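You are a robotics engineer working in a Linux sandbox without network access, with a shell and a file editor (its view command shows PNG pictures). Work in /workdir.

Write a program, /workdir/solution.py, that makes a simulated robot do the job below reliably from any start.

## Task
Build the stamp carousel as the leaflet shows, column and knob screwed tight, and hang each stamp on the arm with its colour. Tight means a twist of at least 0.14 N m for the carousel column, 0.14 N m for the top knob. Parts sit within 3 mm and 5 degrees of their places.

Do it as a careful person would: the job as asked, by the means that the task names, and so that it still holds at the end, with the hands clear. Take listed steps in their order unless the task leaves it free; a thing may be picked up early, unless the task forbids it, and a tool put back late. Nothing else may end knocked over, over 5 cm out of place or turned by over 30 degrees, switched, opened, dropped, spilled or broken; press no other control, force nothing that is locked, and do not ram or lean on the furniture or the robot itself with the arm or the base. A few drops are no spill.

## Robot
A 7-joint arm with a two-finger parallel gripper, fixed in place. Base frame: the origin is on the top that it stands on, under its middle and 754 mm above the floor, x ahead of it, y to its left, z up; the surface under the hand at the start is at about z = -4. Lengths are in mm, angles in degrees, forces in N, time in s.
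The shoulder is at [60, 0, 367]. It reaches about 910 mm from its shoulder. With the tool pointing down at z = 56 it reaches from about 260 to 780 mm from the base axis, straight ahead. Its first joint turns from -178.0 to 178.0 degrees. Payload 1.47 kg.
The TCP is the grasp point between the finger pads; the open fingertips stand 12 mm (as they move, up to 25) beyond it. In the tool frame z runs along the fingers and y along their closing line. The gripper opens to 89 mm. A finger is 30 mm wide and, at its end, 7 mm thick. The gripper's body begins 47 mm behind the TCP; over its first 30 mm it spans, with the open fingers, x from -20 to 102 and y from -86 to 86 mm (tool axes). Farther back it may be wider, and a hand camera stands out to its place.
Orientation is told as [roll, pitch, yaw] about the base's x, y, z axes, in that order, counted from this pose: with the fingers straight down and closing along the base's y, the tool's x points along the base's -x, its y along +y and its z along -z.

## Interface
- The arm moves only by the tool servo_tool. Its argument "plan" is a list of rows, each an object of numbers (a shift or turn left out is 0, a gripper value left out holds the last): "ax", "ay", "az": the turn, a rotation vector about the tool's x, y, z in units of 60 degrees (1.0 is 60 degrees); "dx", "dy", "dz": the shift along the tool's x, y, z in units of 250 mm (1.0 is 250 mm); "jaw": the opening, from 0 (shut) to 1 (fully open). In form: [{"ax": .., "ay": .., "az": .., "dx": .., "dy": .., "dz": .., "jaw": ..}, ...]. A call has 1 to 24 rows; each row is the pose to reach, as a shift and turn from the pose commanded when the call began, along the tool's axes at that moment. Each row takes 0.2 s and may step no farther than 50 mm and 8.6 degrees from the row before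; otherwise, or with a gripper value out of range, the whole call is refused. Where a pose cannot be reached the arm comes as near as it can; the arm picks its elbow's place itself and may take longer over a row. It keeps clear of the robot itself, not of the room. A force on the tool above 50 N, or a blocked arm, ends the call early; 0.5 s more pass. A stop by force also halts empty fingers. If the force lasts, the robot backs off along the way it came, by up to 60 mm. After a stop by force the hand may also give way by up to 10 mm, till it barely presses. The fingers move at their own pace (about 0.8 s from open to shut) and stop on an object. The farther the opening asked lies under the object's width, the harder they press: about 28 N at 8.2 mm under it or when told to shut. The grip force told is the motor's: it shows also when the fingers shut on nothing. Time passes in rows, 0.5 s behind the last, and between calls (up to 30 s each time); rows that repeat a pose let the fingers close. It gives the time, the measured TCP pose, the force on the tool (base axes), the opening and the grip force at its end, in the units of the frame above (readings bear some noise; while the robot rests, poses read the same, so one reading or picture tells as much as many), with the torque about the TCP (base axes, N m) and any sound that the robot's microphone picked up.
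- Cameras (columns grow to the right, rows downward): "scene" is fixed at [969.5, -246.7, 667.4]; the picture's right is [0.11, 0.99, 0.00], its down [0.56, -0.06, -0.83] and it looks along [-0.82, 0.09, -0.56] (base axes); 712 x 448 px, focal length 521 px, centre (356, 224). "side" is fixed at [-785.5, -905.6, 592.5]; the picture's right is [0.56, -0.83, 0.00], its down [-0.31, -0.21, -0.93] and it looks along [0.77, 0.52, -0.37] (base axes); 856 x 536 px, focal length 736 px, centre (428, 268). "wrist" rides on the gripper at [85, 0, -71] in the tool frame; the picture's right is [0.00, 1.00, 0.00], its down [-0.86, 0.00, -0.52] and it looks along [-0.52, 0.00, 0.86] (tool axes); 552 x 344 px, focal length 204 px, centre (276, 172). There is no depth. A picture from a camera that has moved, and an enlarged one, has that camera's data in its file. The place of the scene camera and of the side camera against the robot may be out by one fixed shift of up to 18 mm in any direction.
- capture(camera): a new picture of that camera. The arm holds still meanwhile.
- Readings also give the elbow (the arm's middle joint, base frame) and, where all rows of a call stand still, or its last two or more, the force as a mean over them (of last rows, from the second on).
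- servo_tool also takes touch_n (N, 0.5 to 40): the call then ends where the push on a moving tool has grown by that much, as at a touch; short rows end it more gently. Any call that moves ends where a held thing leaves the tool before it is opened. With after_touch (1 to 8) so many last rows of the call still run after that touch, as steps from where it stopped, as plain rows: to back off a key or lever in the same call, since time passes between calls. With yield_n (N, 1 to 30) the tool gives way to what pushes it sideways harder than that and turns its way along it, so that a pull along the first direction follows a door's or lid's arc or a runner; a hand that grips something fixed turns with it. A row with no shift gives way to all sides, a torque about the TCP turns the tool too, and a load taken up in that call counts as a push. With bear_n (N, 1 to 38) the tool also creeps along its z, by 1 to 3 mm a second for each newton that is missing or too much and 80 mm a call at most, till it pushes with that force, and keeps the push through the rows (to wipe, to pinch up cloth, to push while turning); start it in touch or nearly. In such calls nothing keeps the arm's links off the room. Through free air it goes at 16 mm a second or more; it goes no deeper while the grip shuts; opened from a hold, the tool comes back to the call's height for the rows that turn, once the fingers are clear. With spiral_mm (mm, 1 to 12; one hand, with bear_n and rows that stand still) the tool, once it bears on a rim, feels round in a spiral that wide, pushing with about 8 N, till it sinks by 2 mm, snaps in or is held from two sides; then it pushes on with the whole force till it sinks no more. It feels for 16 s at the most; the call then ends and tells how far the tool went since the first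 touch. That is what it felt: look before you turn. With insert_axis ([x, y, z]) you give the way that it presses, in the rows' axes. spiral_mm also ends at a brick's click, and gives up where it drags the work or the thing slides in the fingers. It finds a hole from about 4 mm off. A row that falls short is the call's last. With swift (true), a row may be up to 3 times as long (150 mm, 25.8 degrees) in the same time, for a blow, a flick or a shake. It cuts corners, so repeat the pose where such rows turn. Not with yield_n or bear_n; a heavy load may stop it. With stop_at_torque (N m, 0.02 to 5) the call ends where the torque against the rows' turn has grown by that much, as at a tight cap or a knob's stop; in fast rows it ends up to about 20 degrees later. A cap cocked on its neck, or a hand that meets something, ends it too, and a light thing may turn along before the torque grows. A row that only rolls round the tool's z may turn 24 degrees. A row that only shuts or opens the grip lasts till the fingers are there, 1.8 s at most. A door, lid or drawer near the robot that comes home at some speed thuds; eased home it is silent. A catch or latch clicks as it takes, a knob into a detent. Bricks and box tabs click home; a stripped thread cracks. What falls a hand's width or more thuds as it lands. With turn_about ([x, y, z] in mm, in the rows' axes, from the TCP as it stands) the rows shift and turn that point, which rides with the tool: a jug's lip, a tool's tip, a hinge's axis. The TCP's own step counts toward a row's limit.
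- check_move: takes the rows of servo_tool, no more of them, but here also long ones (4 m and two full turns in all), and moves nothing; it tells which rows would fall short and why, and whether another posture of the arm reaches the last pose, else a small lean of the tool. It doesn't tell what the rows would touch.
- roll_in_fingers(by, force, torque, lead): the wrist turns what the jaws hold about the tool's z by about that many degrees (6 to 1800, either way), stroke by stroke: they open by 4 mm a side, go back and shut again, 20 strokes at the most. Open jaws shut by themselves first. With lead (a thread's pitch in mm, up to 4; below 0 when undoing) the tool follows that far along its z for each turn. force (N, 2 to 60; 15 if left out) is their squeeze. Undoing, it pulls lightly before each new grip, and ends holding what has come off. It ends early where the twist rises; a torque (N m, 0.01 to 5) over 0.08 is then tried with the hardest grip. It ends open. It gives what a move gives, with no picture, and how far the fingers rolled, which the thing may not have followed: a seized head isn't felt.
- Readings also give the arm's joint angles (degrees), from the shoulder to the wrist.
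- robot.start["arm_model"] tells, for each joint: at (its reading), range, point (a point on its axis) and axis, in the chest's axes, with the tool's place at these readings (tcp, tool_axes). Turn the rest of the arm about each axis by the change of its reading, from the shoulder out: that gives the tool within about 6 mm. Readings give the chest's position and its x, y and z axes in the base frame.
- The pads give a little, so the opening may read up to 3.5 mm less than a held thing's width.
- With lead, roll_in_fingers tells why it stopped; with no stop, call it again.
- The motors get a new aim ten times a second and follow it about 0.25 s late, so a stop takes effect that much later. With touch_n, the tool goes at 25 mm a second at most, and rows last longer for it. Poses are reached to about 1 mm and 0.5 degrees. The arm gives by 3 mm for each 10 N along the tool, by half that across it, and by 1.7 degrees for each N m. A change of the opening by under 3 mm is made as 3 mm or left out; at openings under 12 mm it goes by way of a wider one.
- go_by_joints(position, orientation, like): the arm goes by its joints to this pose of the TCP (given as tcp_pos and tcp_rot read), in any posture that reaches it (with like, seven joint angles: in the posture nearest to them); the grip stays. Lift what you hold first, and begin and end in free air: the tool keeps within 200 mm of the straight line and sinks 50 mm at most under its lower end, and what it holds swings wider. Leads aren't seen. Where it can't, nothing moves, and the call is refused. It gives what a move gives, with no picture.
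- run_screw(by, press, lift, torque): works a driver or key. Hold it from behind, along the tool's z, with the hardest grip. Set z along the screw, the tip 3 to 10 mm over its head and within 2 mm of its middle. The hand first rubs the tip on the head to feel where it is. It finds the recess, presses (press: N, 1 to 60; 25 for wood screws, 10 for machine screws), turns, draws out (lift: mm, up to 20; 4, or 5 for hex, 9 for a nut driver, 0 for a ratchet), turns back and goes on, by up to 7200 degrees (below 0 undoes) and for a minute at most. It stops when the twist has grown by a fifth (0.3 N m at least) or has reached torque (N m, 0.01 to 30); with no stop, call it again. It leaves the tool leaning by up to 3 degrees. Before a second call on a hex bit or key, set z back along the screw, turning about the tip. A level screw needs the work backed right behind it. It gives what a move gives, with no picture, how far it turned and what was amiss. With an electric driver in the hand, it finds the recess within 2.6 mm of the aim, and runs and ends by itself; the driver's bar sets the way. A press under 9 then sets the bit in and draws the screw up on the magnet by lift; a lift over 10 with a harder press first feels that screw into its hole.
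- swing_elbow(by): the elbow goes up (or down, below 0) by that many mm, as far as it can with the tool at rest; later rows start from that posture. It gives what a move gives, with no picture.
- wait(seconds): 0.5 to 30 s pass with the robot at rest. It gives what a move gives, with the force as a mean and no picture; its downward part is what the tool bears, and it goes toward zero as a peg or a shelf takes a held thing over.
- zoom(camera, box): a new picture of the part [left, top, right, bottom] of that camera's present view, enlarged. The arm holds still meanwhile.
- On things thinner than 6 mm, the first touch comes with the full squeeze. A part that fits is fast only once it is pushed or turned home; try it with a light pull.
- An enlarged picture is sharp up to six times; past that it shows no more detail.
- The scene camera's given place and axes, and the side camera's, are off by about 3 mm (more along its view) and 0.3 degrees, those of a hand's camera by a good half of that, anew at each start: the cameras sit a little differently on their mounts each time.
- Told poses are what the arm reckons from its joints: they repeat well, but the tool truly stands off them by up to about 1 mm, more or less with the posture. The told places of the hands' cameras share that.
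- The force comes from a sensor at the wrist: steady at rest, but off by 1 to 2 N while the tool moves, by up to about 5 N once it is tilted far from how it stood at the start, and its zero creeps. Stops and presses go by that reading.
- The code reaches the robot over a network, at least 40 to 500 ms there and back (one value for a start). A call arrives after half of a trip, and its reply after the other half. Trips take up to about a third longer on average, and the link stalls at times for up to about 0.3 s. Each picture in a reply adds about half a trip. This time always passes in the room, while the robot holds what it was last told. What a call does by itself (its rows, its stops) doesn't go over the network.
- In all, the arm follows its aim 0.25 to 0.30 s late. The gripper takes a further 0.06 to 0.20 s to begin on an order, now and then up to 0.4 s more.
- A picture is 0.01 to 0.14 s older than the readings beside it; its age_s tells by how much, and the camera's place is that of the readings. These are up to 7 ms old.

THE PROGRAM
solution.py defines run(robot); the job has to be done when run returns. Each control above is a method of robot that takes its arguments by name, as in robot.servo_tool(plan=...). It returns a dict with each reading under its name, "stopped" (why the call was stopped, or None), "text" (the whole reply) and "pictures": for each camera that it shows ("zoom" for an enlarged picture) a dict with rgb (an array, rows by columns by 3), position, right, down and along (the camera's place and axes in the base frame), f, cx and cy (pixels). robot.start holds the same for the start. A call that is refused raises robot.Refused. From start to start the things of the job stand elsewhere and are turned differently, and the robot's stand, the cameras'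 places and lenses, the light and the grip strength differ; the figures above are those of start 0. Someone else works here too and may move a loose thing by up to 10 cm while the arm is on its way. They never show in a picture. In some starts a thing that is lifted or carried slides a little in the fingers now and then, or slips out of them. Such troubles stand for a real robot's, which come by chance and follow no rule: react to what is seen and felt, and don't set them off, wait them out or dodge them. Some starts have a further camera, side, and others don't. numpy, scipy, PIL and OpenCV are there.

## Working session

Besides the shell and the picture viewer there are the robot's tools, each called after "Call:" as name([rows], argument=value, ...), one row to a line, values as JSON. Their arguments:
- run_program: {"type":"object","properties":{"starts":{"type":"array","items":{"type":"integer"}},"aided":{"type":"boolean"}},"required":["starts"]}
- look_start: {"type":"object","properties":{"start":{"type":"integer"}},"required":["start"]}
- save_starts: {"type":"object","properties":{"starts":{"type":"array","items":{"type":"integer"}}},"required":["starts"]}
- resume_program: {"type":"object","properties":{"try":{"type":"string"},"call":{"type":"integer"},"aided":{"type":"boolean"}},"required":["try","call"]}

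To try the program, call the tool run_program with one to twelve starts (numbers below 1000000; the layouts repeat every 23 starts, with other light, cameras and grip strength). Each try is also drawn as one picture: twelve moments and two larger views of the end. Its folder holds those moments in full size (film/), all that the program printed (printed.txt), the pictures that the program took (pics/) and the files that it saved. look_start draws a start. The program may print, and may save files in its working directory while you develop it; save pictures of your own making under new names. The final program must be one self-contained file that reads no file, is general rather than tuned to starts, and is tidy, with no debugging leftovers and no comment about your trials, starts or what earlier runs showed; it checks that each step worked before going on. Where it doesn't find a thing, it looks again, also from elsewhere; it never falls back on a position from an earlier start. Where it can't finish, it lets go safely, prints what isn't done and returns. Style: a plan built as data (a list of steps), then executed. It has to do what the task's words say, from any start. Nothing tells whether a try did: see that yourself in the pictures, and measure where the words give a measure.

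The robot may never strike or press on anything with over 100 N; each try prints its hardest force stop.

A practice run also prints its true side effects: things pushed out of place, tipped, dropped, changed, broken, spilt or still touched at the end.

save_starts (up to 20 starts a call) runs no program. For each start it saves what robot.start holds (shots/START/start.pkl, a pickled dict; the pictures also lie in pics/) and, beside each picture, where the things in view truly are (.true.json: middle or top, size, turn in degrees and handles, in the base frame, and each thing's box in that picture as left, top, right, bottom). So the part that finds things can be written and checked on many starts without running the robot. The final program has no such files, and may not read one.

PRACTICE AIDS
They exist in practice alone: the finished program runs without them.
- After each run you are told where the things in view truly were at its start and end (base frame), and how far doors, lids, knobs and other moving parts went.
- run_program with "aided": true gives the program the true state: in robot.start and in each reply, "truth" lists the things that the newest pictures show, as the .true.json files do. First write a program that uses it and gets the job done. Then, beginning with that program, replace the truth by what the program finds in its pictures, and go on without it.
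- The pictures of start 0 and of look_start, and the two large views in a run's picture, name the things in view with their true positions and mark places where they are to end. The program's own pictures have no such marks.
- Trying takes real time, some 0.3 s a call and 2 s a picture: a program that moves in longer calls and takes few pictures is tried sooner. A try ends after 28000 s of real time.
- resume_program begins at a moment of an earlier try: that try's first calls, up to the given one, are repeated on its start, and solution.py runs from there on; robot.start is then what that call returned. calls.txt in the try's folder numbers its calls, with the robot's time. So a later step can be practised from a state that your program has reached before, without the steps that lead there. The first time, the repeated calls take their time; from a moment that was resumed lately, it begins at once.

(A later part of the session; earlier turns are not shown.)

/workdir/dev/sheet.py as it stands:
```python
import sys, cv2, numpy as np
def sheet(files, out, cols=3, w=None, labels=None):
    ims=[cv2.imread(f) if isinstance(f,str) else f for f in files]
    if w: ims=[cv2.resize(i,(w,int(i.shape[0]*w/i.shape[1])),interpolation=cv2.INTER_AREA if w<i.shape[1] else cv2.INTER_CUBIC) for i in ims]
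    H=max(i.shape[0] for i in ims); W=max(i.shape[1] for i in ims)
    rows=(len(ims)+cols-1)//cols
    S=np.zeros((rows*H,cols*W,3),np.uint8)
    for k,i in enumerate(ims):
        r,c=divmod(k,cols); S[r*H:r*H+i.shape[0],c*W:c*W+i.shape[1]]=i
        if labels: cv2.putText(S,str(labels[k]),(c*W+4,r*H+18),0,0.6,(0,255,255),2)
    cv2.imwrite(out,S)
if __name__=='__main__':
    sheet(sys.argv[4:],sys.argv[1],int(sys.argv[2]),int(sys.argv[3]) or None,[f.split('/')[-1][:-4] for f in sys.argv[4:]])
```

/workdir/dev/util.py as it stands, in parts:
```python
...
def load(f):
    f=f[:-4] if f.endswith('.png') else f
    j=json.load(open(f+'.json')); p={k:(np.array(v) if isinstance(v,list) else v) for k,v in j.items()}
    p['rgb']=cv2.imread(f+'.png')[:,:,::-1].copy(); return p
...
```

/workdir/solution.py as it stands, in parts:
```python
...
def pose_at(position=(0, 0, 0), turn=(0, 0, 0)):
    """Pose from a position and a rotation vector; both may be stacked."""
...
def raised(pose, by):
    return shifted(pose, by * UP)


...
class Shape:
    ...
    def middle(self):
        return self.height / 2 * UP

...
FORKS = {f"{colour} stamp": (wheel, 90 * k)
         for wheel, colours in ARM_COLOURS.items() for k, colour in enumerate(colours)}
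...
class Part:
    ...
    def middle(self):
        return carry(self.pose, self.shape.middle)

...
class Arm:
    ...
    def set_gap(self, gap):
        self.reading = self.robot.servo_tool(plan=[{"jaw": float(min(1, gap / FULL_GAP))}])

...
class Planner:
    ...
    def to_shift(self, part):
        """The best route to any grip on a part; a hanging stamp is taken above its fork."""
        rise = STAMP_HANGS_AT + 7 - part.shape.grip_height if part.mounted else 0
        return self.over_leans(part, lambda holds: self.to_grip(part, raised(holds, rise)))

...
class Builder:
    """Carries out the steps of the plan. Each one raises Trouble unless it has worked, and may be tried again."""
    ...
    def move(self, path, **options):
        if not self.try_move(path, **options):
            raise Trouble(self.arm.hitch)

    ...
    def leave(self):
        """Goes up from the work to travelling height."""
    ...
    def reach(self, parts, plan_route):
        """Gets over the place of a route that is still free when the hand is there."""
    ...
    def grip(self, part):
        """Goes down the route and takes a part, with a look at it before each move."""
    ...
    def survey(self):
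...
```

```bash
cd /workdir && for r in 024_start40 024_start9 024_start42; do echo == $r; n=$(grep -n "slipped" runs/$r/log.txt | head -1 | cut -d: -f1); [ -n "$n" ] && sed -n "$((n-22)),$((n))p" runs/$r/log.txt | grep -v "fit #" | sed 's/  */ /g; s/, /,/g' | cut -c1-150; done
```

```text
== 024_start40
1139 #466 servo t 862.7 [224.7,-224.0,229.7] F [-0.1,-0.2,-0.4] Tz -0.01 gap 42.3 [-13,-40,-43,161,-32,56,-73] 
1139 #467 servo t 864.3 [225.0,-224.1,295.8] F [-0.1,-0.2,-0.2] Tz 0.0 gap 42.3 [-13,-47,-36,154,-27,69,-74] 
1141 STATE 12 call 468
1141 STEP hang white stamp
1145 route white stamp cost 5.6 lean -0 [-97. 10. -0. 95. -0. 75. -97.]
1148 #469 servo t 871.2 [285.7,-306.1,335.3] F [0.0,0.2,-0.4] Tz -0.01 gap 42.3 [-2,-26,-45,133,-20,67,-82] 
1148 #470 servo t 872.8 [285.4,-305.9,335.2] F [-0.1,0.23,-0.31] Tz -0.01 gap 88.7 [-2,-26,-45,133,-20,67,-81] 
1149 #471 go_by t 874.7 [163.5,-441.8,397.7] F [-0.4,0.1,-0.7] Tz 0.0 gap 88.7 [-48,-8,-24,114,-10,71,-89] 
1151 #472 go_by t 876.6 [-4.4,-526.5,383.8] F [-0.6,0.2,-0.3] Tz -0.01 gap 88.7 [-94,10,-3,95,1,75,-98] 
1154 #476 servo t 879.9 [-4.5,-526.3,383.9] F [-0.38,0.37,-0.27] Tz 0.0 gap 36.5 [-94,10,-3,95,1,75,-98] 
1155 #478 servo t 882.6 [-10.3,-560.7,128.5] F [-0.5,-0.1,-0.4] Tz 0.0 gap 36.5 [-95,34,-2,105,1,41,-98] 
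1158 #480 servo t 886.8 [-7.8,-560.8,67.9] F [-0.2,0.5,0.1] Tz 0.0 gap 36.5 [-95,41,-2,105,1,34,-98] {'touch_n': 6} 
1159 #482 servo t 888.8 [-7.8,-560.6,68.0] F [-0.19,0.41,-0.06] Tz 0.0 gap 22.3 [-95,41,-2,105,1,34,-98] 
1161 #483 servo t 890.8 [-7.8,-559.9,126.6] F [-0.1,0.1,-0.2] Tz -0.01 gap 22.3 [-95,33,-2,106,1,40,-98] 
1164 #484 servo t 893.8 [-4.6,-526.4,384.6] F [0.1,0.2,-0.4] Tz 0.0 gap 22.3 [-93,10,-4,95,1,75,-98] 
1166 #485 go_by t 895.9 [162.5,-467.6,402.6] F [4.0,0.5,1.5] Tz 0.0 gap 0.0 [-68,-1,-9,106,-3,74,-47] STOP the held thing left the tool; the commanded
1166 TROUBLE the white stamp slipped out of the fingers
== 024_start9
1951 #620 servo t 1325.6 [427.2,-153.0,233.9] F [-0.6,0.8,1.4] Tz -0.01 gap 22.9 [-20,-6,-3,140,0,45,40] {'touch_n': 4} 
1953 #621 servo t 1327.8 [427.7,-152.9,220.0] F [-0.4,0.7,1.6] Tz -0.02 gap 22.9 [-20,-4,-3,141,1,43,40] {'touch_n': 3} 
1955 #622 servo t 1329.1 [427.6,-152.7,220.0] F [-0.39,0.59,1.58] Tz -0.01 gap 36.3 [-20,-4,-3,141,0,43,40] 
1955 #623 servo t 1330.7 [427.7,-152.4,285.0] F [-0.4,0.7,1.3] Tz -0.02 gap 36.3 [-20,-11,-3,136,0,54,41] 
1957 HUNG purple stamp [-0.01 0.16 -0.65] [18.8 11.2]
1957 STATE 15 call 625
1957 STEP hang orange stamp
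1958 route orange stamp cost 3.8 lean -0 [-39. 10. -0. 94. -0. 76. 6.]
1960 #626 servo t 1334.9 [427.5,-152.2,392.2] F [-0.4,0.6,1.6] Tz -0.01 gap 36.3 [-20,-16,-3,123,-1,73,41] 
1960 #627 servo t 1336.5 [427.8,-152.3,392.3] F [-0.56,0.68,1.45] Tz -0.02 gap 88.4 [-20,-16,-3,122,-1,73,41] 
1961 #628 go_by t 1338.1 [473.3,-333.0,391.7] F [-0.3,0.7,1.7] Tz -0.02 gap 88.4 [-37,10,-2,94,0,76,6] 
1962 #630 servo t 1340.1 [473.2,-331.8,393.1] F [-0.49,0.62,1.49] Tz -0.01 gap 36.8 [-37,10,-2,94,0,76,6] 
1964 #632 servo t 1343.1 [587.9,-422.1,137.0] F [-0.4,0.6,1.1] Tz -0.01 gap 36.8 [-37,54,-2,67,2,59,5] 
1966 #634 servo t 1346.8 [584.5,-420.6,75.7] F [-0.5,0.6,1.4] Tz -0.01 gap 36.8 [-37,59,-2,69,3,52,5] {'touch_n': 6} 
1967 #636 servo t 1348.6 [584.4,-420.5,76.0] F [-0.42,0.6,1.43] Tz -0.01 gap 23.1 [-37,59,-2,69,3,52,5] 
1969 #637 servo t 1350.6 [583.9,-421.0,134.8] F [-0.5,0.7,0.8] Tz -0.02 gap 22.9 [-37,53,-3,70,3,57,5] 
1971 #638 servo t 1353.6 [555.4,-397.7,350.6] F [-0.5,0.7,1.7] Tz -0.01 gap 0.0 [-36,34,-4,65,2,80,5] STOP stopped in row 8: the held thing left the t
1971 TROUBLE the orange stamp slipped out of the fingers
== 024_start42
 410 #166 servo t 295.7 [301.9,-186.5,121.4] F [0.8,0.5,0.5] Tz 0.07 gap 24.1 [-45,12,-3,141,21,54,18] {'touch_n': 6} 
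 411 #167 servo t 297.2 [301.7,-186.3,121.3] F [0.44,0.14,0.37] Tz 0.03 gap 38.1 [-45,12,-3,141,21,54,18] 
 412 #168 servo t 298.8 [301.3,-185.8,185.8] F [0.7,0.1,0.1] Tz 0.07 gap 38.1 [-44,2,-4,140,18,64,22] 
 418 STATE 4 call 170
 418 STEP hang yellow stamp
 431 route yellow stamp cost 5.7 lean -0 [-76. 10. 0. 95. 0. 75. -91.]
 435 #171 servo t 307.8 [303.6,-188.1,342.0] F [0.5,0.4,0.0] Tz 0.05 gap 38.1 [-44,-11,-5,126,14,91,29] 
 436 #172 servo t 309.6 [303.8,-188.2,341.7] F [0.48,0.31,0.32] Tz 0.07 gap 88.8 [-44,-11,-5,126,14,91,29] 
 438 #173 go_by t 313.0 [185.0,-515.6,385.9] F [0.1,0.3,0.0] Tz 0.01 gap 88.8 [-73,10,-4,95,1,75,-92] 
 442 #177 servo t 316.3 [185.4,-515.3,386.4] F [0.06,-0.04,0.02] Tz 0.01 gap 36.7 [-73,10,-4,95,1,75,-92] 
 444 #179 servo t 319.5 [218.5,-655.6,131.0] F [0.0,0.0,-0.4] Tz 0.0 gap 36.4 [-76,54,-1,68,1,58,-92] 
 446 #181 servo t 323.7 [221.3,-658.5,69.5] F [0.1,0.0,0.1] Tz 0.02 gap 36.4 [-75,61,-1,66,2,53,-92] {'touch_n': 6} 
 448 #183 servo t 325.6 [221.3,-658.6,69.5] F [0.17,-0.08,0.17] Tz 0.03 gap 22.7 [-75,61,-1,66,2,53,-92] 
 450 #184 servo t 327.7 [221.3,-658.3,128.8] F [0.0,0.5,-0.6] Tz 0.02 gap 22.7 [-75,55,-1,67,1,58,-92] 
 454 #185 servo t 331.4 [194.0,-554.7,370.1] F [0.1,-0.1,-0.3] Tz 0.0 gap 0.0 [-74,19,-2,86,1,76,-92] STOP stopped in row 9: the held thing left the t
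 454 TROUBLE the yellow stamp slipped out of the fingers
```

```bash
cd /workdir && for d in runs/025_* runs/024_*; do echo "== $d"; grep HOLD $d/log.txt | python -c "
import sys,re
for l in sys.stdin:
    m=re.search(r'HOLD (.*?) \[(.*?)\] turn \[(.*?)\] q (\S+)',l)
    d=[float(x) for x in m[2].split()]; t=[float(x) for x in m[3].split()]
    if max(map(abs,d))>3.2 or max(map(abs,t))>4: print('  ',m[1],d,t,m[4])
"; done; cat runs/025_start43/printed.txt | head; ls runs/025_start43 | head -40
```

```text
== runs/025_start28
== runs/025_start31
   orange stamp [-5.97, -0.13, 8.36] [-0.17, 2.3, 0.13] 0.94
== runs/025_start33
   yellow stamp [0.34, -0.06, 5.02] [-0.01, -0.66, 0.02] 0.99
== runs/025_start38
== runs/025_start40
== runs/025_start42
== runs/025_start43
== runs/025_start44
== runs/025_start45
   large wheel [4.4, -0.06, 2.36] [0.29, -2.01, 0.01] 0.84
   small wheel [-0.19, -0.17, -0.44] [0.14, -0.09, 5.2] 0.80
   teal stamp [2.53, -0.06, 4.44] [0.16, -0.68, -0.25] 0.88
== runs/025_start9
== runs/024_start25
== runs/024_start27
== runs/024_start28
== runs/024_start35
== runs/024_start36
== runs/024_start37
== runs/024_start38
   large wheel [1.56, 0.13, 3.49] [-0.3, 15.48, 0.52] 0.45
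== runs/024_start39
== runs/024_start40
   white stamp [-3.92, -0.39, 7.3] [0.06, -1.3, -0.6] 0.82
== runs/024_start41
   small wheel [0.62, -0.0, -0.62] [-0.05, -0.04, 4.5] 0.76
== runs/024_start42
   yellow stamp [2.36, 0.03, -2.8] [-0.01, -6.65, -0.05] 0.77
   spacer [-0.17, 0.09, 4.65] [0.09, -0.85, -0.06] 0.81
== runs/024_start9
   column [-0.61, 0.01, 3.26] [0.03, 0.0, 0.14] 0.80
   green stamp [-5.85, -0.02, 4.65] [0.05, -0.65, 0.16] 0.98
   knob [0.46, -0.13, -1.66] [0.01, -9.51, -0.01] 0.82
   knob [-0.24, 0.07, 1.04] [0.02, 4.58, 0.13] 0.73
screw on the column - the thread of the column has not caught
hang the red stamp - the red stamp slipped out of the fingers
hang the red stamp - stopped in row 15: the arm was blocked (forearm on something outside);
hang the red stamp - the red stamp cannot go to its place as it was held
hang the red stamp - stopped in row 8: the force on the tool changed by as much as was aske
calls.txt
err.pkl
film
film.png
fits.pkl
log.txt
pics
printed.txt
s0.pkl
s1.pkl
s10.pkl
s11.pkl
s12.pkl
s13.pkl
s14.pkl
s15.pkl
s16.pkl
s17.pkl
s2.pkl
s3.pkl
s4.pkl
s5.pkl
s6.pkl
s7.pkl
s8.pkl
s9.pkl
solution.py
```

```bash
cd /workdir && cat dev/p1.py; cat dev/v.py; ls shots | tr '\n' ' '; python - <<'E'
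import json,glob
for f in sorted(glob.glob('/workdir/shots/19/pics/*.true.json'))+sorted(glob.glob('/workdir/shots/19/*.true.json')):
    d=json.load(open(f)); print(f)
    for t in (d if isinstance(d,list) else d['things']): print('  ',{k:v for k,v in t.items() if k not in('box',)})
    break
E
```

```text
from v import *
from util import truth
ORDER=['column','large wheel','yellow stamp','green stamp','blue stamp','red stamp','spacer','small wheel','knob','white stamp','teal stamp','purple stamp','orange stamp']
def world(i):
    st=pickle.load(open(f'/workdir/shots/{i}/start.pkl','rb')); sc=Scene(None)
    for t in truth(i):
        if 'size' not in t or not shape_of(t): continue
        c=[p for p in sc.parts.values() if p.shape is shape_of(t) and not p.quality]
        if c: c[0].pose=pose_of(t); c[0].quality=1
    sc.foot.pose=pose_at(sc.foot.pose[:3,3])
    if sc.parts['spacer'].quality and sc.parts['column'].quality: sc.note_board(); [sc.settle(p) for p in sc.known()]
    pl=Planner(st,sc); pl.note_bounds(); return sc,pl
def lean_of(h): return round(float(np.degrees(np.arcsin(-h[2,0]))))
if __name__=='__main__':
  for i in map(int,sys.argv[1:]):
    sc,pl=world(i); t0=time.time(); d=sc.foot.middle-pl.axis
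    pl.choose_yaw(); row=["yaw %d %.0fs"%((sc.yaws["large wheel"]-bearing(d)+.1)%90,time.time()-t0)]
    for n in ORDER:
        p=sc.parts[n]
        if p.quality:
            r=pl.to_fetch(p)
            row.append('%s %.0f/%d'%(n[:3],r.cost,lean_of(r.hold)) if r.cost<99 else n[:3]+' XX')
        p.quality=1; p.mounted=True; p.pose=sc.place_of(n)
        if n in THREAD_LENGTH: row.append('T%.0f'%pl.to_turn(p).cost)
    print(i,'r%.0f az%.0f'%(norm(d[:2]),bearing(d)),' '.join(row),'%.0fs'%(time.time()-t0),flush=True)
import sys,glob,pickle,time
sys.path.insert(0,'/workdir/dev')
from sheet import sheet
import numpy as np
np.set_printoptions(precision=2,suppress=True,linewidth=170)
exec(compile(''.join(open(f).read() for f in sorted(glob.glob('/workdir/src/*.py'))),'sol','exec'))
RUNS={int(f.split('start')[1].split('/')[0]):f for f in sorted(glob.glob('/workdir/runs/011_start*/views.pkl'))}
def data(i):
    out,tr,st=pickle.load(open(RUNS[i],'rb'))
    class R: start=st
    mount=inv(Arm(R).pose)@camera_pose(st['pictures']['wrist'])
    return out,tr,st,mount
def shape_of(t):
    n=t['name']
    if 'stamp' in n: return LARGE_STAMP if t['size'][0]>30 else SMALL_STAMP
    for k in SHAPES:
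        if k in n: return SHAPES[k]
def pose_of(t):
    return pose_at(t['centre'][:2]+[t['foot_top_z'][0]],t['yaw']*UP)
def draw(view,shape,pose,s=None,others=(),up=1,crop=None):
    im=cv2.resize(view.image.astype(np.uint8)[:,:,::-1],None,fx=up,fy=up,interpolation=cv2.INTER_CUBIC).copy()
    _,px,n,sh=view.edges(shape,pose,others,2)
    for p in px: cv2.circle(im,tuple(((p+.5)*up-.5).round().astype(int).tolist()),0 if up<2 else 1,(0,0,255),-1)
    if s is not None and s.pixels is not None:
        for p in s.pixels: cv2.circle(im,tuple(((p+.5)*up-.5).round().astype(int).tolist()),0 if up<2 else 1,(0,255,0),-1)
    if crop and len(px):
        lo=np.maximum((px.min(0)-crop)*up,0).astype(int); hi=((px.max(0)+crop)*up).astype(int); im=im[lo[1]:hi[1],lo[0]:hi[0]]
    return im
0 1 10 11 12 13 14 15 16 17 18 19 2 20 21 22 3 4 5 6 7 8 9 /workdir/shots/19/pics/000_scene.true.json
   {'name': 'carousel foot', 'centre': [301.0, -177.0, 8.0], 'size': [138.0, 138.0, 28.0], 'yaw': -87.0, 'tilt': 0, 'foot_top_z': [-6.0, 22.0]}
   {'name': 'spacer tube', 'centre': [279.0, 149.0, 42.0], 'size': [18.0, 17.0, 72.0], 'yaw': -90.0, 'tilt': 0, 'foot_top_z': [6.0, 78.0]}
   {'name': 'round stamp', 'centre': [36.0, -422.0, 27.0], 'size': [36.0, 36.0, 67.0], 'yaw': -173.0, 'tilt': 0, 'foot_top_z': [-6.0, 61.0]}
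   {'name': 'round stamp', 'centre': [393.0, -294.0, 27.0], 'size': [36.0, 36.0, 67.0], 'yaw': 80.0, 'tilt': 0, 'foot_top_z': [-6.0, 61.0]}
   {'name': 'round stamp', 'centre': [118.0, -361.0, 27.0], 'size': [36.0, 36.0, 67.0], 'yaw': 169.0, 'tilt': 0, 'foot_top_z': [-6.0, 61.0]}
   {'name': 'round stamp', 'centre': [222.0, -658.0, 27.0], 'size': [36.0, 36.0, 67.0], 'yaw': -179.0, 'tilt': 0, 'foot_top_z': [-6.0, 61.0]}
   {'name': 'large wheel', 'centre': [302.0, 16.0, 5.0], 'size': [160.0, 160.0, 22.0], 'yaw': 178.0, 'tilt': 0, 'foot_top_z': [-6.0, 16.0]}
   {'name': 'round stamp', 'centre': [245.0, -474.0, 27.0], 'size': [24.0, 24.0, 67.0], 'yaw': -143.0, 'tilt': 0, 'foot_top_z': [-6.0, 61.0]}
   {'name': 'round stamp', 'centre': [134.0, -234.0, 27.0], 'size': [24.0, 24.0, 67.0], 'yaw': 47.0, 'tilt': 0, 'foot_top_z': [-6.0, 61.0]}
   {'name': 'round stamp', 'centre': [387.0, -527.0, 27.0], 'size': [24.0, 24.0, 67.0], 'yaw': 61.0, 'tilt': 0, 'foot_top_z': [-6.0, 61.0]}
   {'name': 'round stamp', 'centre': [287.0, -531.0, 27.0], 'size': [24.0, 24.0, 67.0], 'yaw': 162.0, 'tilt': 0, 'foot_top_z': [-6.0, 61.0]}
   {'name': 'small wheel', 'centre': [387.0, -401.0, 6.0], 'size': [112.0, 112.0, 22.0], 'yaw': 158.0, 'tilt': 1, 'foot_top_z': [-6.0, 18.0]}
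   {'name': 'carousel column', 'centre': [219.0, 149.0, 106.0], 'size': [25.0, 25.0, 200.0], 'yaw': -90.0, 'tilt': 0, 'foot_top_z': [6.0, 206.0]}
   {'name': 'top knob', 'centre': [244.0, 232.0, 4.0], 'size': [28.0, 28.0, 21.0], 'yaw': 155.0, 'tilt': 0, 'foot_top_z': [-6.0, 15.0]}
   {'name': 'neighbouring cable flap', 'centre': [558.0, -428.0, 33.0], 'handles': [[562.0, -428.0, 71.0]], 'moves': 'turns', 'axis': [0.02, 1.0, 0.0], 'pivot': [553.0, -428.0, -7.0], 'now': 96.3, 'shut_open': [0.0, 105.0]}
```

```bash
cd /workdir && python - <<'E'
import cv2,numpy as np
ims=[cv2.imread(f'/workdir/shots/{i}/pics/000_scene.png') for i in (10,19,20,17)]
ims=[cv2.resize(i,(712,448)) for i in ims]
cv2.imwrite('dev/a.png',np.vstack([np.hstack(ims[:2]),np.hstack(ims[2:])]))
E
```

```text
(no output)
```

View /workdir/dev/a.png

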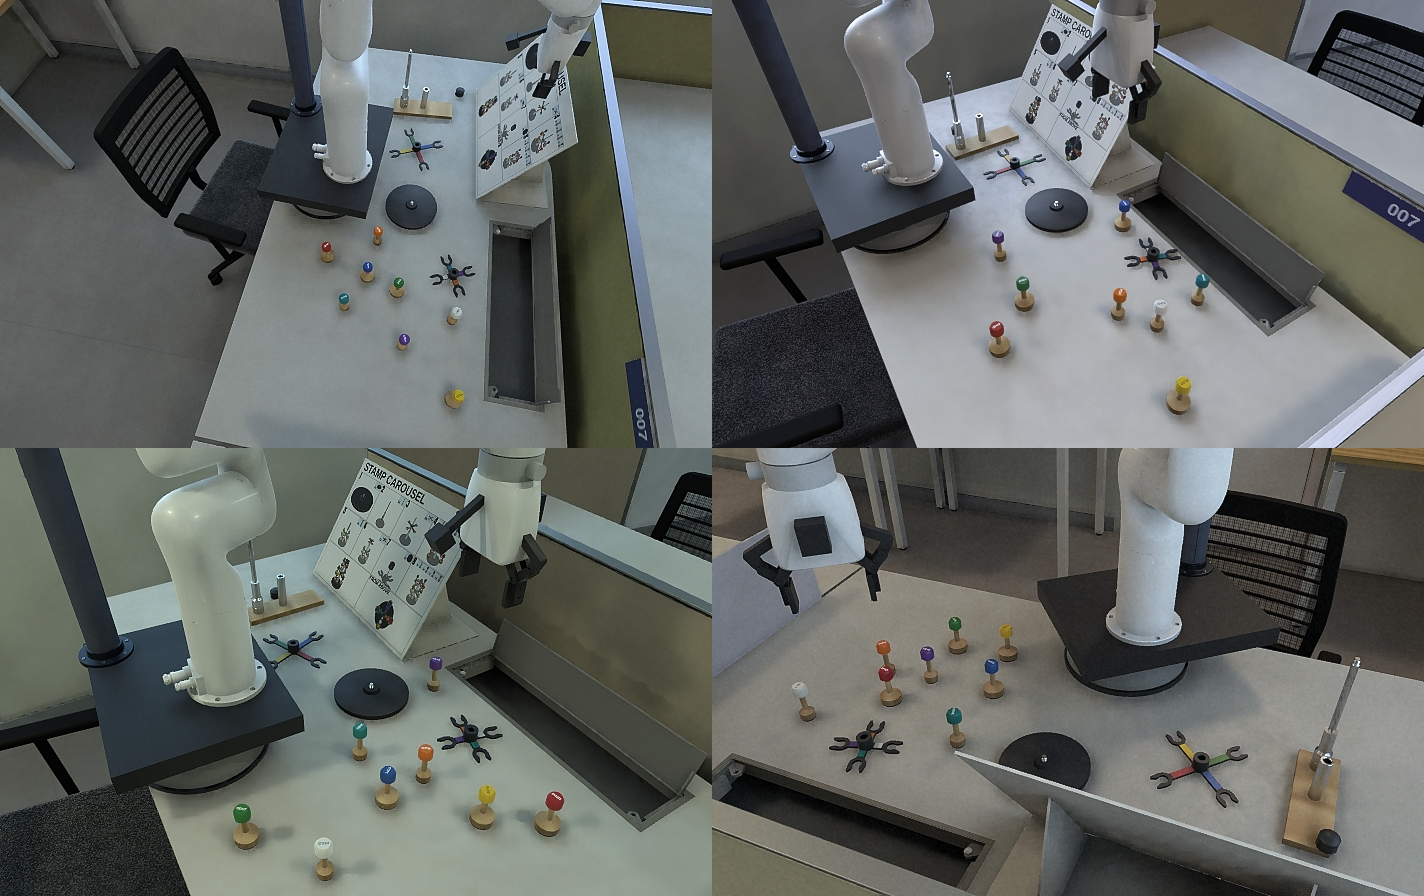

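```bash
cd /workdir && cp -r src dev/src_025 && cat > dev/drop.py <<'E'

def _run(robot):
    b=Builder(robot); b.survey()
    hs=[20,85,40,160,20,85,40,160]
    rng=np.random.default_rng(int(abs(robot.start['tcp_pos'][0])*10))
    rng.shuffle(hs)
    for name,h in zip(FORKS,hs):
        part=b.scene.parts[name]
        try:
            b.reach([part],lambda:b.planner.to_shift(part)); b.grip(part)
            p0=part.middle.copy()
            b.way_out=list(b.route.poses[-2:])
            b.move([raised(b.arm.aim,h)],pace=10)
            b.move([b.arm.aim@pose_at(turn=(0,rng.uniform(-8,8),0))])
            T0=[t for t in robot.capture(camera='scene')['truth'] if 'stamp' in t['name']]
            b.load=None
            b.arm.set_gap(37); robot.wait(seconds=4)
            T=[t for t in robot.capture(camera='scene')['truth'] if 'stamp' in t['name']]
            ch=[t for t in T if all(norm(np.subtract(t['centre'],u['centre']))>3 for u in T0)]
            print('DROP',FORKS[name][0][:5],h,[(int(norm((t['centre']-p0)[:2])),int(t['centre'][2]),t['tilt']) for t in ch])
            part.quality=0
        except Trouble as e: print(name,e)
    b.leave()
E
(cat src/*.py; echo "_RESUME=''; _UNTIL=99"; cat dev/hooks.py dev/drop.py) > solution.py
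```

```text
(no output)
```

Call:
run_program(starts=[0,1,3,6], aided=true)

```text
start 0: the program ran to its end; ended at 284 s after 201 calls; force stops 0; side effects: none; picture: runs/026_start0/film.png
truly, at the start (base frame, mm): carousel foot middle [224.0, -161.0, 10.0], turned -98.0 degrees; spacer tube middle [260.0, 200.0, 44.0], turned -95.0 degrees; round stamp middle [124.0, -357.0, 30.0], turned -137.0 degrees; round stamp middle [133.0, -474.0, 30.0], turned 133.0 degrees; round stamp middle [238.0, -593.0, 30.0], turned 47.0 degrees; round stamp middle [283.0, -504.0, 30.0], turned -113.0 degrees; large wheel middle [262.0, 36.0, 7.0], turned -75.0 degrees; round stamp middle [33.0, -534.0, 30.0], turned -173.0 degrees; round stamp middle [361.0, -194.0, 30.0], turned 158.0 degrees; round stamp middle [170.0, -625.0, 30.0], turned 112.0 degrees; round stamp middle [340.0, -238.0, 30.0], turned -110.0 degrees; small wheel middle [315.0, -386.0, 7.0], turned -90.0 degrees; carousel column middle [200.0, 206.0, 109.0], turned -95.0 degrees; top knob middle [304.0, 281.0, 7.0], turned -103.0 degrees; neighbouring cable flap middle [486.0, -438.0, 36.0], turned to 89.4 degrees (shut 0.0, open 105.0)
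truly, at the end (base frame, mm): carousel foot middle [224.0, -161.0, 10.0], turned -98.0 degrees; spacer tube middle [260.0, 200.0, 44.0], turned -95.0 degrees; round stamp middle [36.0, -330.0, 12.0], turned -106.0 degrees; round stamp middle [106.0, -393.0, 12.0], turned -150.0 degrees; round stamp middle [167.0, -539.0, 12.0], turned 52.0 degrees; round stamp middle [238.0, -397.0, 12.0], turned -164.0 degrees; large wheel middle [262.0, 36.0, 7.0], turned -75.0 degrees; round stamp middle [73.0, -466.0, 8.0], turned 148.0 degrees; round stamp middle [270.0, -227.0, 8.0], turned -47.0 degrees; round stamp middle [172.0, -628.0, 30.0], turned 119.0 degrees; round stamp middle [391.0, -158.0, 8.0], turned -63.0 degrees; small wheel middle [315.0, -386.0, 7.0], turned -90.0 degrees; carousel column middle [200.0, 206.0, 109.0], turned -95.0 degrees; top knob middle [304.0, 281.0, 7.0], turned -103.0 degrees; neighbouring cable flap middle [486.0, -438.0, 36.0], turned to 89.4 degrees (shut 0.0, open 105.0)
truly, parts that move: neighbouring cable flap turns from 0 (shut) to 105 (open) degrees: 89.4 at the start, 89.4 to 89.4 on the way, 89.4 at the end
DROP large 85 [(90, 12, 98)]
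DROP large 20 [(84, 12, 98)]
DROP large 40 [(89, 12, 98)]
DROP large 160 [(116, 12, 98)]
DROP small 40 [(79, 8, 91)]
DROP small 160 [(96, 8, 91)]
DROP small 20 [(4, 30, 0)]
DROP small 85 [(95, 8, 91)]

start 1: the program ran to its end; ended at 333 s after 214 calls; force stops 0; side effects: none; picture: runs/026_start1/film.png
truly, at the start (base frame, mm): carousel foot middle [230.0, -197.0, 13.0], turned -116.0 degrees; spacer tube middle [284.0, 189.0, 47.0], turned -103.0 degrees; round stamp middle [172.0, -547.0, 32.0], turned -78.0 degrees; round stamp middle [2.0, -221.0, 32.0], turned 173.0 degrees; round stamp middle [-40.0, -415.0, 32.0], turned -88.0 degrees; round stamp middle [71.0, -319.0, 32.0], turned 71.0 degrees; large wheel middle [274.0, 26.0, 10.0], turned -82.0 degrees; round stamp middle [108.0, -467.0, 32.0], turned -122.0 degrees; round stamp middle [119.0, -603.0, 32.0], turned 42.0 degrees; round stamp middle [167.0, -459.0, 32.0], turned -72.0 degrees; round stamp middle [-54.0, -511.0, 32.0], turned 57.0 degrees; small wheel middle [183.0, -361.0, 10.0], turned -112.0 degrees; carousel column middle [226.0, 203.0, 111.0], turned -103.0 degrees; top knob middle [353.0, 254.0, 9.0], turned -113.0 degrees; leaflet middle [520.0, 27.0, 132.0], turned -102.0 degrees
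truly, at the end (base frame, mm): carousel foot middle [230.0, -197.0, 13.0], turned -116.0 degrees; spacer tube middle [284.0, 189.0, 47.0], turned -103.0 degrees; round stamp middle [228.0, -584.0, 14.0], turned -130.0 degrees; round stamp middle [5.0, -212.0, 32.0], turned 167.0 degrees; round stamp middle [-40.0, -416.0, 32.0], turned -97.0 degrees; round stamp middle [108.0, -231.0, 14.0], turned -164.0 degrees; large wheel middle [274.0, 26.0, 10.0], turned -82.0 degrees; round stamp middle [84.0, -538.0, 11.0], turned 157.0 degrees; round stamp middle [147.0, -655.0, 11.0], turned 19.0 degrees; round stamp middle [89.0, -460.0, 11.0], turned -128.0 degrees; round stamp middle [6.0, -558.0, 11.0], turned 51.0 degrees; small wheel middle [186.0, -355.0, 10.0], turned -113.0 degrees; carousel column middle [226.0, 203.0, 111.0], turned -103.0 degrees; top knob middle [353.0, 254.0, 9.0], turned -113.0 degrees
truly, parts that move: neighbouring cable flap turns from 0 (shut) to 105 (open) degrees: 97.8 at the start, 97.8 to 97.8 on the way, 97.8 at the end
DROP large 40 [(67, 14, 98)]
DROP large 20 [(9, 32, 0)]
DROP large 20 [(0, 32, 0)]
DROP large 40 [(95, 14, 98)]
DROP small 85 [(74, 11, 91)]
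DROP small 160 [(59, 11, 91)]
DROP small 160 [(77, 11, 91)]
DROP small 85 [(76, 11, 91)]

start 3: the program ran to its end; ended at 335 s after 191 calls; force stops 0; side effects: none; picture: runs/026_start3/film.png
truly, at the start (base frame, mm): carousel foot middle [229.0, -193.0, 14.0], turned -103.0 degrees; spacer tube middle [275.0, 196.0, 48.0], turned -98.0 degrees; round stamp middle [-27.0, -395.0, 33.0], turned -71.0 degrees; round stamp middle [358.0, -218.0, 33.0], turned -91.0 degrees; round stamp middle [48.0, -518.0, 33.0], turned 24.0 degrees; round stamp middle [196.0, -451.0, 33.0], turned -21.0 degrees; large wheel middle [252.0, 33.0, 11.0], turned -60.0 degrees; round stamp middle [232.0, -520.0, 33.0], turned 160.0 degrees; round stamp middle [211.0, -337.0, 33.0], turned 173.0 degrees; round stamp middle [173.0, -557.0, 33.0], turned 102.0 degrees; round stamp middle [72.0, -382.0, 33.0], turned -126.0 degrees; small wheel middle [330.0, -374.0, 11.0], turned -72.0 degrees; carousel column middle [215.0, 204.0, 112.0], turned -98.0 degrees; top knob middle [303.0, 258.0, 10.0], turned 59.0 degrees; neighbouring cable flap middle [525.0, -448.0, 39.0], turned to 97.2 degrees (shut 0.0, open 105.0)
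truly, at the end (base frame, mm): carousel foot middle [229.0, -193.0, 14.0], turned -103.0 degrees; spacer tube middle [275.0, 196.0, 48.0], turned -98.0 degrees; round stamp middle [-53.0, -459.0, 33.0], turned -79.0 degrees; round stamp middle [419.0, -178.0, 15.0], turned -48.0 degrees; round stamp middle [45.0, -520.0, 33.0], turned 13.0 degrees; round stamp middle [126.0, -355.0, 15.0], turned -170.0 degrees; large wheel middle [252.0, 33.0, 11.0], turned -60.0 degrees; round stamp middle [320.0, -539.0, 12.0], turned 75.0 degrees; round stamp middle [163.0, -346.0, 11.0], turned -69.0 degrees; round stamp middle [120.0, -558.0, 12.0], turned 90.0 degrees; round stamp middle [62.0, -316.0, 12.0], turned -172.0 degrees; small wheel middle [330.0, -374.0, 11.0], turned -72.0 degrees; carousel column middle [215.0, 204.0, 112.0], turned -98.0 degrees; top knob middle [303.0, 258.0, 10.0], turned 59.0 degrees
truly, parts that move: neighbouring cable flap turns from 0 (shut) to 105 (open) degrees: 97.2 at the start, 97.2 to 97.2 on the way, 97.2 at the end
red stamp the red stamp is not where it was
DROP large 85 [(72, 15, 98)]
DROP large 20 [(3, 33, 0)]
DROP large 85 [(112, 15, 98)]
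DROP small 160 [(89, 12, 91)]
DROP small 40 [(115, 15, 97), (52, 12, 91)]
DROP small 20 [(53, 12, 91)]
DROP small 40 [(65, 12, 91)]

start 6: the program ran to its end; ended at 289 s after 212 calls; force stops 0; side effects: none; picture: runs/026_start6/film.png
truly, at the start (base frame, mm): carousel foot middle [293.0, -125.0, 5.0], turned -57.0 degrees; spacer tube middle [232.0, 268.0, 39.0], turned -86.0 degrees; round stamp middle [451.0, -172.0, 25.0], turned 117.0 degrees; round stamp middle [236.0, -414.0, 25.0], turned -163.0 degrees; round stamp middle [345.0, -392.0, 25.0], turned -137.0 degrees; round stamp middle [302.0, -295.0, 25.0], turned -164.0 degrees; large wheel middle [251.0, 100.0, 2.0], turned -56.0 degrees; round stamp middle [217.0, -321.0, 25.0], turned -17.0 degrees; round stamp middle [377.0, -553.0, 25.0], turned -102.0 degrees; round stamp middle [376.0, -487.0, 25.0], turned 55.0 degrees; round stamp middle [487.0, -538.0, 25.0], turned -53.0 degrees; small wheel middle [454.0, -329.0, 2.0], turned -35.0 degrees; carousel column middle [172.0, 264.0, 104.0], turned -86.0 degrees; top knob middle [295.0, 360.0, 2.0], turned 116.0 degrees; leaflet middle [477.0, 194.0, 124.0], turned -79.0 degrees; peg board middle [232.0, 268.0, 7.0], turned -86.0 degrees
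truly, at the end (base frame, mm): carousel foot middle [293.0, -125.0, 5.0], turned -57.0 degrees; spacer tube middle [232.0, 268.0, 39.0], turned -86.0 degrees; round stamp middle [378.0, -204.0, 7.0], turned 113.0 degrees; round stamp middle [161.0, -409.0, 7.0], turned -50.0 degrees; round stamp middle [294.0, -345.0, 7.0], turned -130.0 degrees; round stamp middle [203.0, -257.0, 7.0], turned 146.0 degrees; large wheel middle [251.0, 100.0, 2.0], turned -56.0 degrees; round stamp middle [158.0, -350.0, 3.0], turned -75.0 degrees; round stamp middle [403.0, -651.0, 3.0], turned -169.0 degrees; round stamp middle [422.0, -433.0, 3.0], turned -50.0 degrees; round stamp middle [443.0, -567.0, 3.0], turned -53.0 degrees; small wheel middle [454.0, -329.0, 2.0], turned -35.0 degrees; carousel column middle [172.0, 264.0, 104.0], turned -86.0 degrees; top knob middle [295.0, 360.0, 2.0], turned 116.0 degrees
truly, parts that move: neighbouring cable flap turns from 0 (shut) to 105 (open) degrees: 92.1 at the start, 92.1 to 92.1 on the way, 92.1 at the end
DROP large 20 [(80, 7, 98)]
DROP large 20 [(74, 7, 98)]
DROP large 40 [(69, 7, 98)]
DROP large 160 [(105, 7, 98), (154, 3, 91)]
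orange stamp there is no free way within the arm's reach
DROP small 160 [(100, 3, 91)]
DROP small 85 [(71, 3, 91)]
DROP small 40 [(53, 3, 91)]
```

```bash
cd /workdir && n=$(grep -n "slipped" runs/025_start43/log.txt | head -1 | cut -d: -f1); sed -n "$n,$((n+100))p" runs/025_start43/log.txt | grep -v "examine" | sed 's/  */ /g; s/, /,/g; s/^ *[0-9]* //; s/servo t [0-9.]* //; s/Tz [-0-9.]* //' | cut -c1-135 | grep -v "fit.*Sstamp"
```

```text
TROUBLE the red stamp slipped out of the fingers
STEP hang red stamp
#317 [392.1,-396.5,378.2] F [-0.1,0.1,0.2] gap 0.0 [-50,-5,3,120,-12,48,-145] 
#318 [392.6,-397.0,378.2] F [-0.25,0.07,0.01] gap 88.8 [-50,-5,3,120,-12,48,-145] 
#319 go_by t 512.3 [397.4,-396.2,440.1] F [0.1,0.4,-0.2] gap 88.8 [-74,-8,23,113,4,54,-3] 
fit #321 Lstamp q 0.24 [ 390.8 -367.4 -5.6] tilt 0.1 yaw -0.0 E [ 5.7 -34.5 18.9] tt 98
fit #322 Lstamp q 0.36 [ 385.5 -319.5 -8.4] tilt 0.0 yaw 0.0 E [ 0.5 13.5 16.1] tt 98
fit #323 Lstamp q 0.31 [ 390.2 -354.9 -5.2] tilt 0.1 yaw -0.0 E [ 5.2 -21.8 19.3] tt 98
#324 go_by t 516.0 [521.0,-243.3,439.7] F [0.0,0.3,0.5] gap 88.8 [-61,-8,31,113,6,55,-4] 
fit #326 Lstamp q 0.24 [ 399.6 -367.9 -7. ] tilt 0.0 yaw -0.0 E [ 14.6 -34.9 17.5] tt 98
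fit #326 Lstamp q 0.29 [ 390.4 -352.1 12.3] tilt 98.2 yaw -81.1 E [ 10.3 -51.9 -1.5] tt 98
fit #327 Lstamp q 0.30 [ 398.7 -306.2 -7.7] tilt 0.0 yaw 0.0 E [13.7 26.8 16.8] tt 98
fit #327 Lstamp q 0.81 [ 392.6 -365.8 10.4] tilt 96.3 yaw 106.3 E [ 0.2 -0.4 -2.3] tt 98
ENTER True ['red stamp']
route red stamp cost 18.5 lean 46 [-101. -37. 65. 145. -4. 14. 51.]
#328 go_by t 524.6 [429.5,-328.4,372.8] F [0.0,0.4,-0.9] gap 88.8 [-101,-37,64,145,-4,15,51] 
fit #329 Lstamp q 0.88 [ 392.6 -367.7 10.8] tilt 97.2 yaw 109.7 E [ 0.2 -2.3 -2.5] tt 98
#331 [429.4,-328.5,372.8] F [-0.05,0.49,-0.67] gap 36.8 [-101,-37,64,145,-4,15,51] 
#333 [377.3,-301.3,84.7] F [-0.1,0.3,-0.2] gap 36.8 [-143,-64,125,154,5,-30,81] 
fit #334 Lstamp q 0.91 [ 392.3 -367. 12.9] tilt 100.6 yaw 103.9 E [-0.2 -1.9 -2.3] tt 98
#335 [377.3,-304.0,30.6] F [-0.8,0.1,-0.5] gap 36.8 [-144,-80,134,148,16,-36,89] {'touch_n': 6} STOP stopped in row 15: the arm was blo
TROUBLE stopped in row 15: the arm was blocked (forearm on something outside); the commanded pose is now the measured one
STEP hang red stamp
route red stamp cost 23.6 lean 61 [-79. -22. 40. 142. -24. 26. 59.]
#336 [430.2,-327.8,372.6] F [-0.4,0.3,-0.1] gap 36.8 [-102,-38,65,145,-3,14,50] {'the forearm leant on something,up to 5 N': '','hardes
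#337 [429.9,-327.7,372.2] F [-0.33,0.46,-0.45] gap 88.8 [-102,-38,65,145,-3,14,50] {'hardest press of base,trunk or arm so far': '51 N'
#338 go_by t 543.1 [410.6,-327.6,366.6] F [0.1,0.2,-0.4] gap 88.8 [-78,-22,39,142,-24,26,59] {'hardest press of base,trunk or arm so fa
fit #339 small wheel q 0.94 [ 407.1 -200.7 -10.5] tilt 0.0 yaw 79.3 E [ 1.1 -0.7 -4.5] tt 0 ty 79.0
fit #340 Lstamp q 0.89 [ 392.8 -367.1 10. ] tilt 97.6 yaw 107.7 E [ 0.3 -1.7 -3.4] tt 98
#342 [410.6,-327.6,366.6] F [0.0,0.49,-0.27] gap 37.6 [-78,-22,39,142,-24,26,59] {'hardest press of base,trunk or arm so far': '51 N','
#344 [378.2,-307.5,83.2] F [-0.9,0.3,-0.5] gap 37.6 [-149,-59,115,150,-31,-28,99] {'hardest press of base,trunk or arm so far': '51 N',
fit #345 Lstamp q 0.85 [ 392.1 -366.8 12.4] tilt 100.2 yaw 104.0 E [-0.2 -1.6 -2.5] tt 98
#346 [379.3,-306.5,23.6] F [-0.4,0.1,0.3] gap 37.6 [-153,-70,124,145,-24,-33,102] {'touch_n': 6} {'hardest press of base,trunk or arm s
fit #347 Lstamp q 0.84 [ 392.2 -366.4 12.4] tilt 99.8 yaw 104.3 E [-0.3 -1.2 -2.3] tt 98
#348 [379.2,-306.5,23.8] F [-0.33,0.19,0.24] gap 22.8 [-153,-70,124,145,-24,-33,102] {'hardest press of base,trunk or arm so far': '51 
#349 [378.2,-306.5,83.5] F [-0.4,0.0,-0.8] gap 22.8 [-150,-58,115,151,-30,-27,97] {'hardest press of base,trunk or arm so far': '51 N',
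SETDOWN
route red stamp cost 1.7 lean 61 [-76. -18. 27. 143. 8. 17. 3.]
#350 [410.6,-328.1,366.3] F [-0.5,0.1,-0.6] gap 22.8 [-76,-22,37,141,-26,27,60] {'hardest press of base,trunk or arm so far': '51 N','s
#351 go_by t 567.9 [382.3,-381.1,366.5] F [-0.3,0.9,-0.6] gap 22.8 [-76,-18,27,143,8,16,3] {'hardest press of base,trunk or arm so far'
#354 [376.8,-376.0,85.6] F [-0.3,0.2,-0.5] gap 22.8 [-175,-61,117,140,-42,-50,76] {'hardest press of base,trunk or arm so far': '51 N',
fit #355 Lstamp q 0.87 [ 409.6 -427.3 70.7] tilt 96.3 yaw 123.1 E [ 0.5 -1.4 -2. ] tt 94
HOLD red stamp [ 0.89 -0.07 -0.11] turn [-0.14 -0.79 0.56] q 0.87 E [ 0.5 -1.4 -2. ] tt 94
#356 [376.9,-376.2,41.2] F [-0.4,0.0,-0.4] gap 22.8 [-176,-73,121,137,-34,-55,78] {'touch_n': 3} {'hardest press of base,trunk or arm s
#357 [377.2,-376.5,24.3] F [-0.3,0.8,0.5] gap 22.8 [-175,-77,122,135,-31,-57,80] {'touch_n': 3} STOP stopped in row 12: the force on th
#358 [376.6,-376.0,24.1] F [-0.33,0.57,-0.11] gap 37.2 [-175,-77,122,135,-31,-57,80] {'hardest press of base,trunk or arm so far': '51 
#359 [376.6,-375.7,89.1] F [0.1,0.4,-0.5] gap 37.2 [-172,-66,114,140,-42,-54,81] {'hardest press of base,trunk or arm so far': '51 N','
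TROUBLE the red stamp cannot go to its place as it was held
STEP hang red stamp
route red stamp cost 22.0 lean 47 [-86. -13. 36. 146. -5. -5. 14.]
#360 [381.1,-381.2,366.2] F [-0.6,0.7,-0.5] gap 37.2 [-158,-46,74,116,-108,-56,129] {'hardest press of base,trunk or arm so far': '51 N
#361 [381.3,-381.2,365.9] F [-0.4,0.74,-0.34] gap 88.8 [-158,-46,74,116,-108,-56,129] {'hardest press of base,trunk or arm so far': '51
#362 go_by t 589.3 [465.0,-394.8,543.9] F [-0.5,0.5,-0.4] gap 88.8 [-117,-26,52,132,-53,-28,66] {'hardest press of base,trunk or arm so
#363 go_by t 591.3 [405.2,-404.8,372.3] F [-0.4,0.3,0.3] gap 88.8 [-85,-13,35,146,-6,-5,15] {'hardest press of base,trunk or arm so far
fit #364 Lstamp q 0.87 [ 412.6 -427.1 9.6] tilt 97.5 yaw 126.0 E [ 1. -1.6 -3.8] tt 98
#365 [405.2,-404.8,372.3] F [-0.46,0.35,-0.09] gap 37.2 [-86,-13,36,146,-6,-5,15] {'hardest press of base,trunk or arm so far': '51 N',
#367 [373.9,-373.7,82.7] F [-0.2,0.4,-0.2] gap 37.2 [-85,59,41,144,19,-70,-37] {'hardest press of base,trunk or arm so far': '51 N','st
fit #368 Lstamp q 0.90 [ 411.6 -426.9 11.9] tilt 100.3 yaw 126.5 E [ 0.1 -1.7 -3.1] tt 98
#369 [373.7,-372.2,21.5] F [-0.1,0.7,-0.4] gap 37.2 [-79,72,33,135,12,-78,-36] {'touch_n': 6} {'hardest press of base,trunk or arm so f
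fit #370 Lstamp q 0.96 [ 411.4 -426.9 11.8] tilt 99.6 yaw 126.6 E [-0.1 -1.6 -2.8] tt 98
#371 [373.7,-372.1,21.7] F [-0.26,0.62,-0.29] gap 22.8 [-79,72,33,135,12,-78,-36] {'hardest press of base,trunk or arm so far': '51 N',
#372 [376.3,-370.4,82.0] F [0.1,0.4,-0.5] gap 22.8 [-82,61,39,142,19,-75,-37] {'hardest press of base,trunk or arm so far': '51 N','sto
#373 [404.5,-404.7,371.8] F [-0.1,0.0,-0.8] gap 22.8 [-140,7,108,126,105,-24,-96] {'hardest press of base,trunk or arm so far': '51 N',
#373 go_by_joints REFUSED it found no way there; nothing moved {'position': [515.0,-372.0,372.0],'orientation': [-40.0,39.0,112.0],'lik
#373 go_by_joints REFUSED it found no way there; nothing moved {'position': [466.0,-255.0,372.0],'orientation': [-41.0,-3.0,122.0],'lik
#373 go_by_joints REFUSED it found no way there; nothing moved {'position': [268.0,-163.0,372.0],'orientation': [0.0,-47.0,95.0],'like'
#374 [266.8,-162.9,372.5] F [-0.4,0.6,0.9] gap 22.8 [-111,50,86,106,174,-92,-111] {'hardest press of base,trunk or arm so far': '51 N',
#376 [228.7,-107.5,124.7] F [-0.1,0.8,0.7] gap 22.8 [-107,66,62,125,151,-63,-115] {'hardest press of base,trunk or arm so far': '51 N',
fit #377 Lstamp q 0.88 [227.1 -85.8 60.6] tilt 1.1 yaw -145.1 E [-0.2 2.6 -0.9] tt 3
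HOLD red stamp [ 0.59 -0.3 -0.58] turn [ 0.57 -1.04 -0.42] q 0.88 E [-0.2 2.6 -0.9] tt 3
fit #378 large wheel q 0.64 [312.5 -20.5 87.9] tilt 1.8 yaw -149.4 E [ 1.8 5.8 -1.1] tt 2 ty -145.0
GAUGE large wheel 4 0.64 [1.75 5.95] -4.4
#379 [224.1,-93.3,125.2] F [-0.4,0.4,0.5] gap 22.8 [-110,64,62,130,152,-58,-112] {'hardest press of base,trunk or arm so far': '51 N','
#380 [237.5,-84.7,124.5] F [-0.4,1.0,0.5] gap 22.8 [-107,64,62,130,153,-57,-111] {'touch_n': 4} STOP stopped in row 8: the force on the
TROUBLE stopped in row 8: the force on the tool changed by as much as was asked; the commanded pose now lies on the row's line,as far a
STEP hang red stamp
#381 [267.9,-162.8,373.3] F [-0.2,0.5,0.3] gap 22.8 [-111,51,87,106,173,-92,-110] {'hardest press of base,trunk or arm so far': '51 N',
#382 go_by t 631.9 [368.3,-343.2,372.2] F [-0.4,0.6,-0.6] gap 22.8 [-98,29,72,90,148,-69,-88] {'hardest press of base,trunk or arm so f
#382 go_by_joints REFUSED it found no way there; nothing moved {'position': [504.0,-443.0,373.0],'orientation': [-49.0,11.0,74.0],'like
#382 go_by_joints REFUSED it found no way there; nothing moved {'position': [508.0,-303.0,373.0],'orientation': [-46.0,-11.0,103.0],'li
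#382 go_by_joints REFUSED it found no way there; nothing moved {'position': [275.0,-166.0,373.0],'orientation': [1.0,-46.0,90.0],'like'
#383 [274.9,-165.8,373.2] F [0.0,0.5,0.4] gap 22.8 [-111,49,85,105,174,-90,-108] {'hardest press of base,trunk or arm so far': '51 N','
#385 [224.4,-93.2,124.5] F [-0.9,0.9,0.4] gap 22.8 [-111,66,65,130,149,-60,-109] {'hardest press of base,trunk or arm so far': '51 N','
fit #386 Lstamp q 0.94 [222.5 -75.3 59.8] tilt 2.9 yaw -149.7 E [-0.9 2.3 -0.8] tt 1
HOLD red stamp [-0.13 0.23 0.18] turn [-0.43 2.68 0.88] q 0.94 E [-0.9 2.3 -0.8] tt 1
fit #387 large wheel q 0.75 [312.2 -21.8 87.8] tilt 1.8 yaw -145.2 E [ 1.5 4.4 -1.3] tt 2 ty -144.0
GAUGE large wheel 4 0.75 [-0.3 -1.29] 4.2
```

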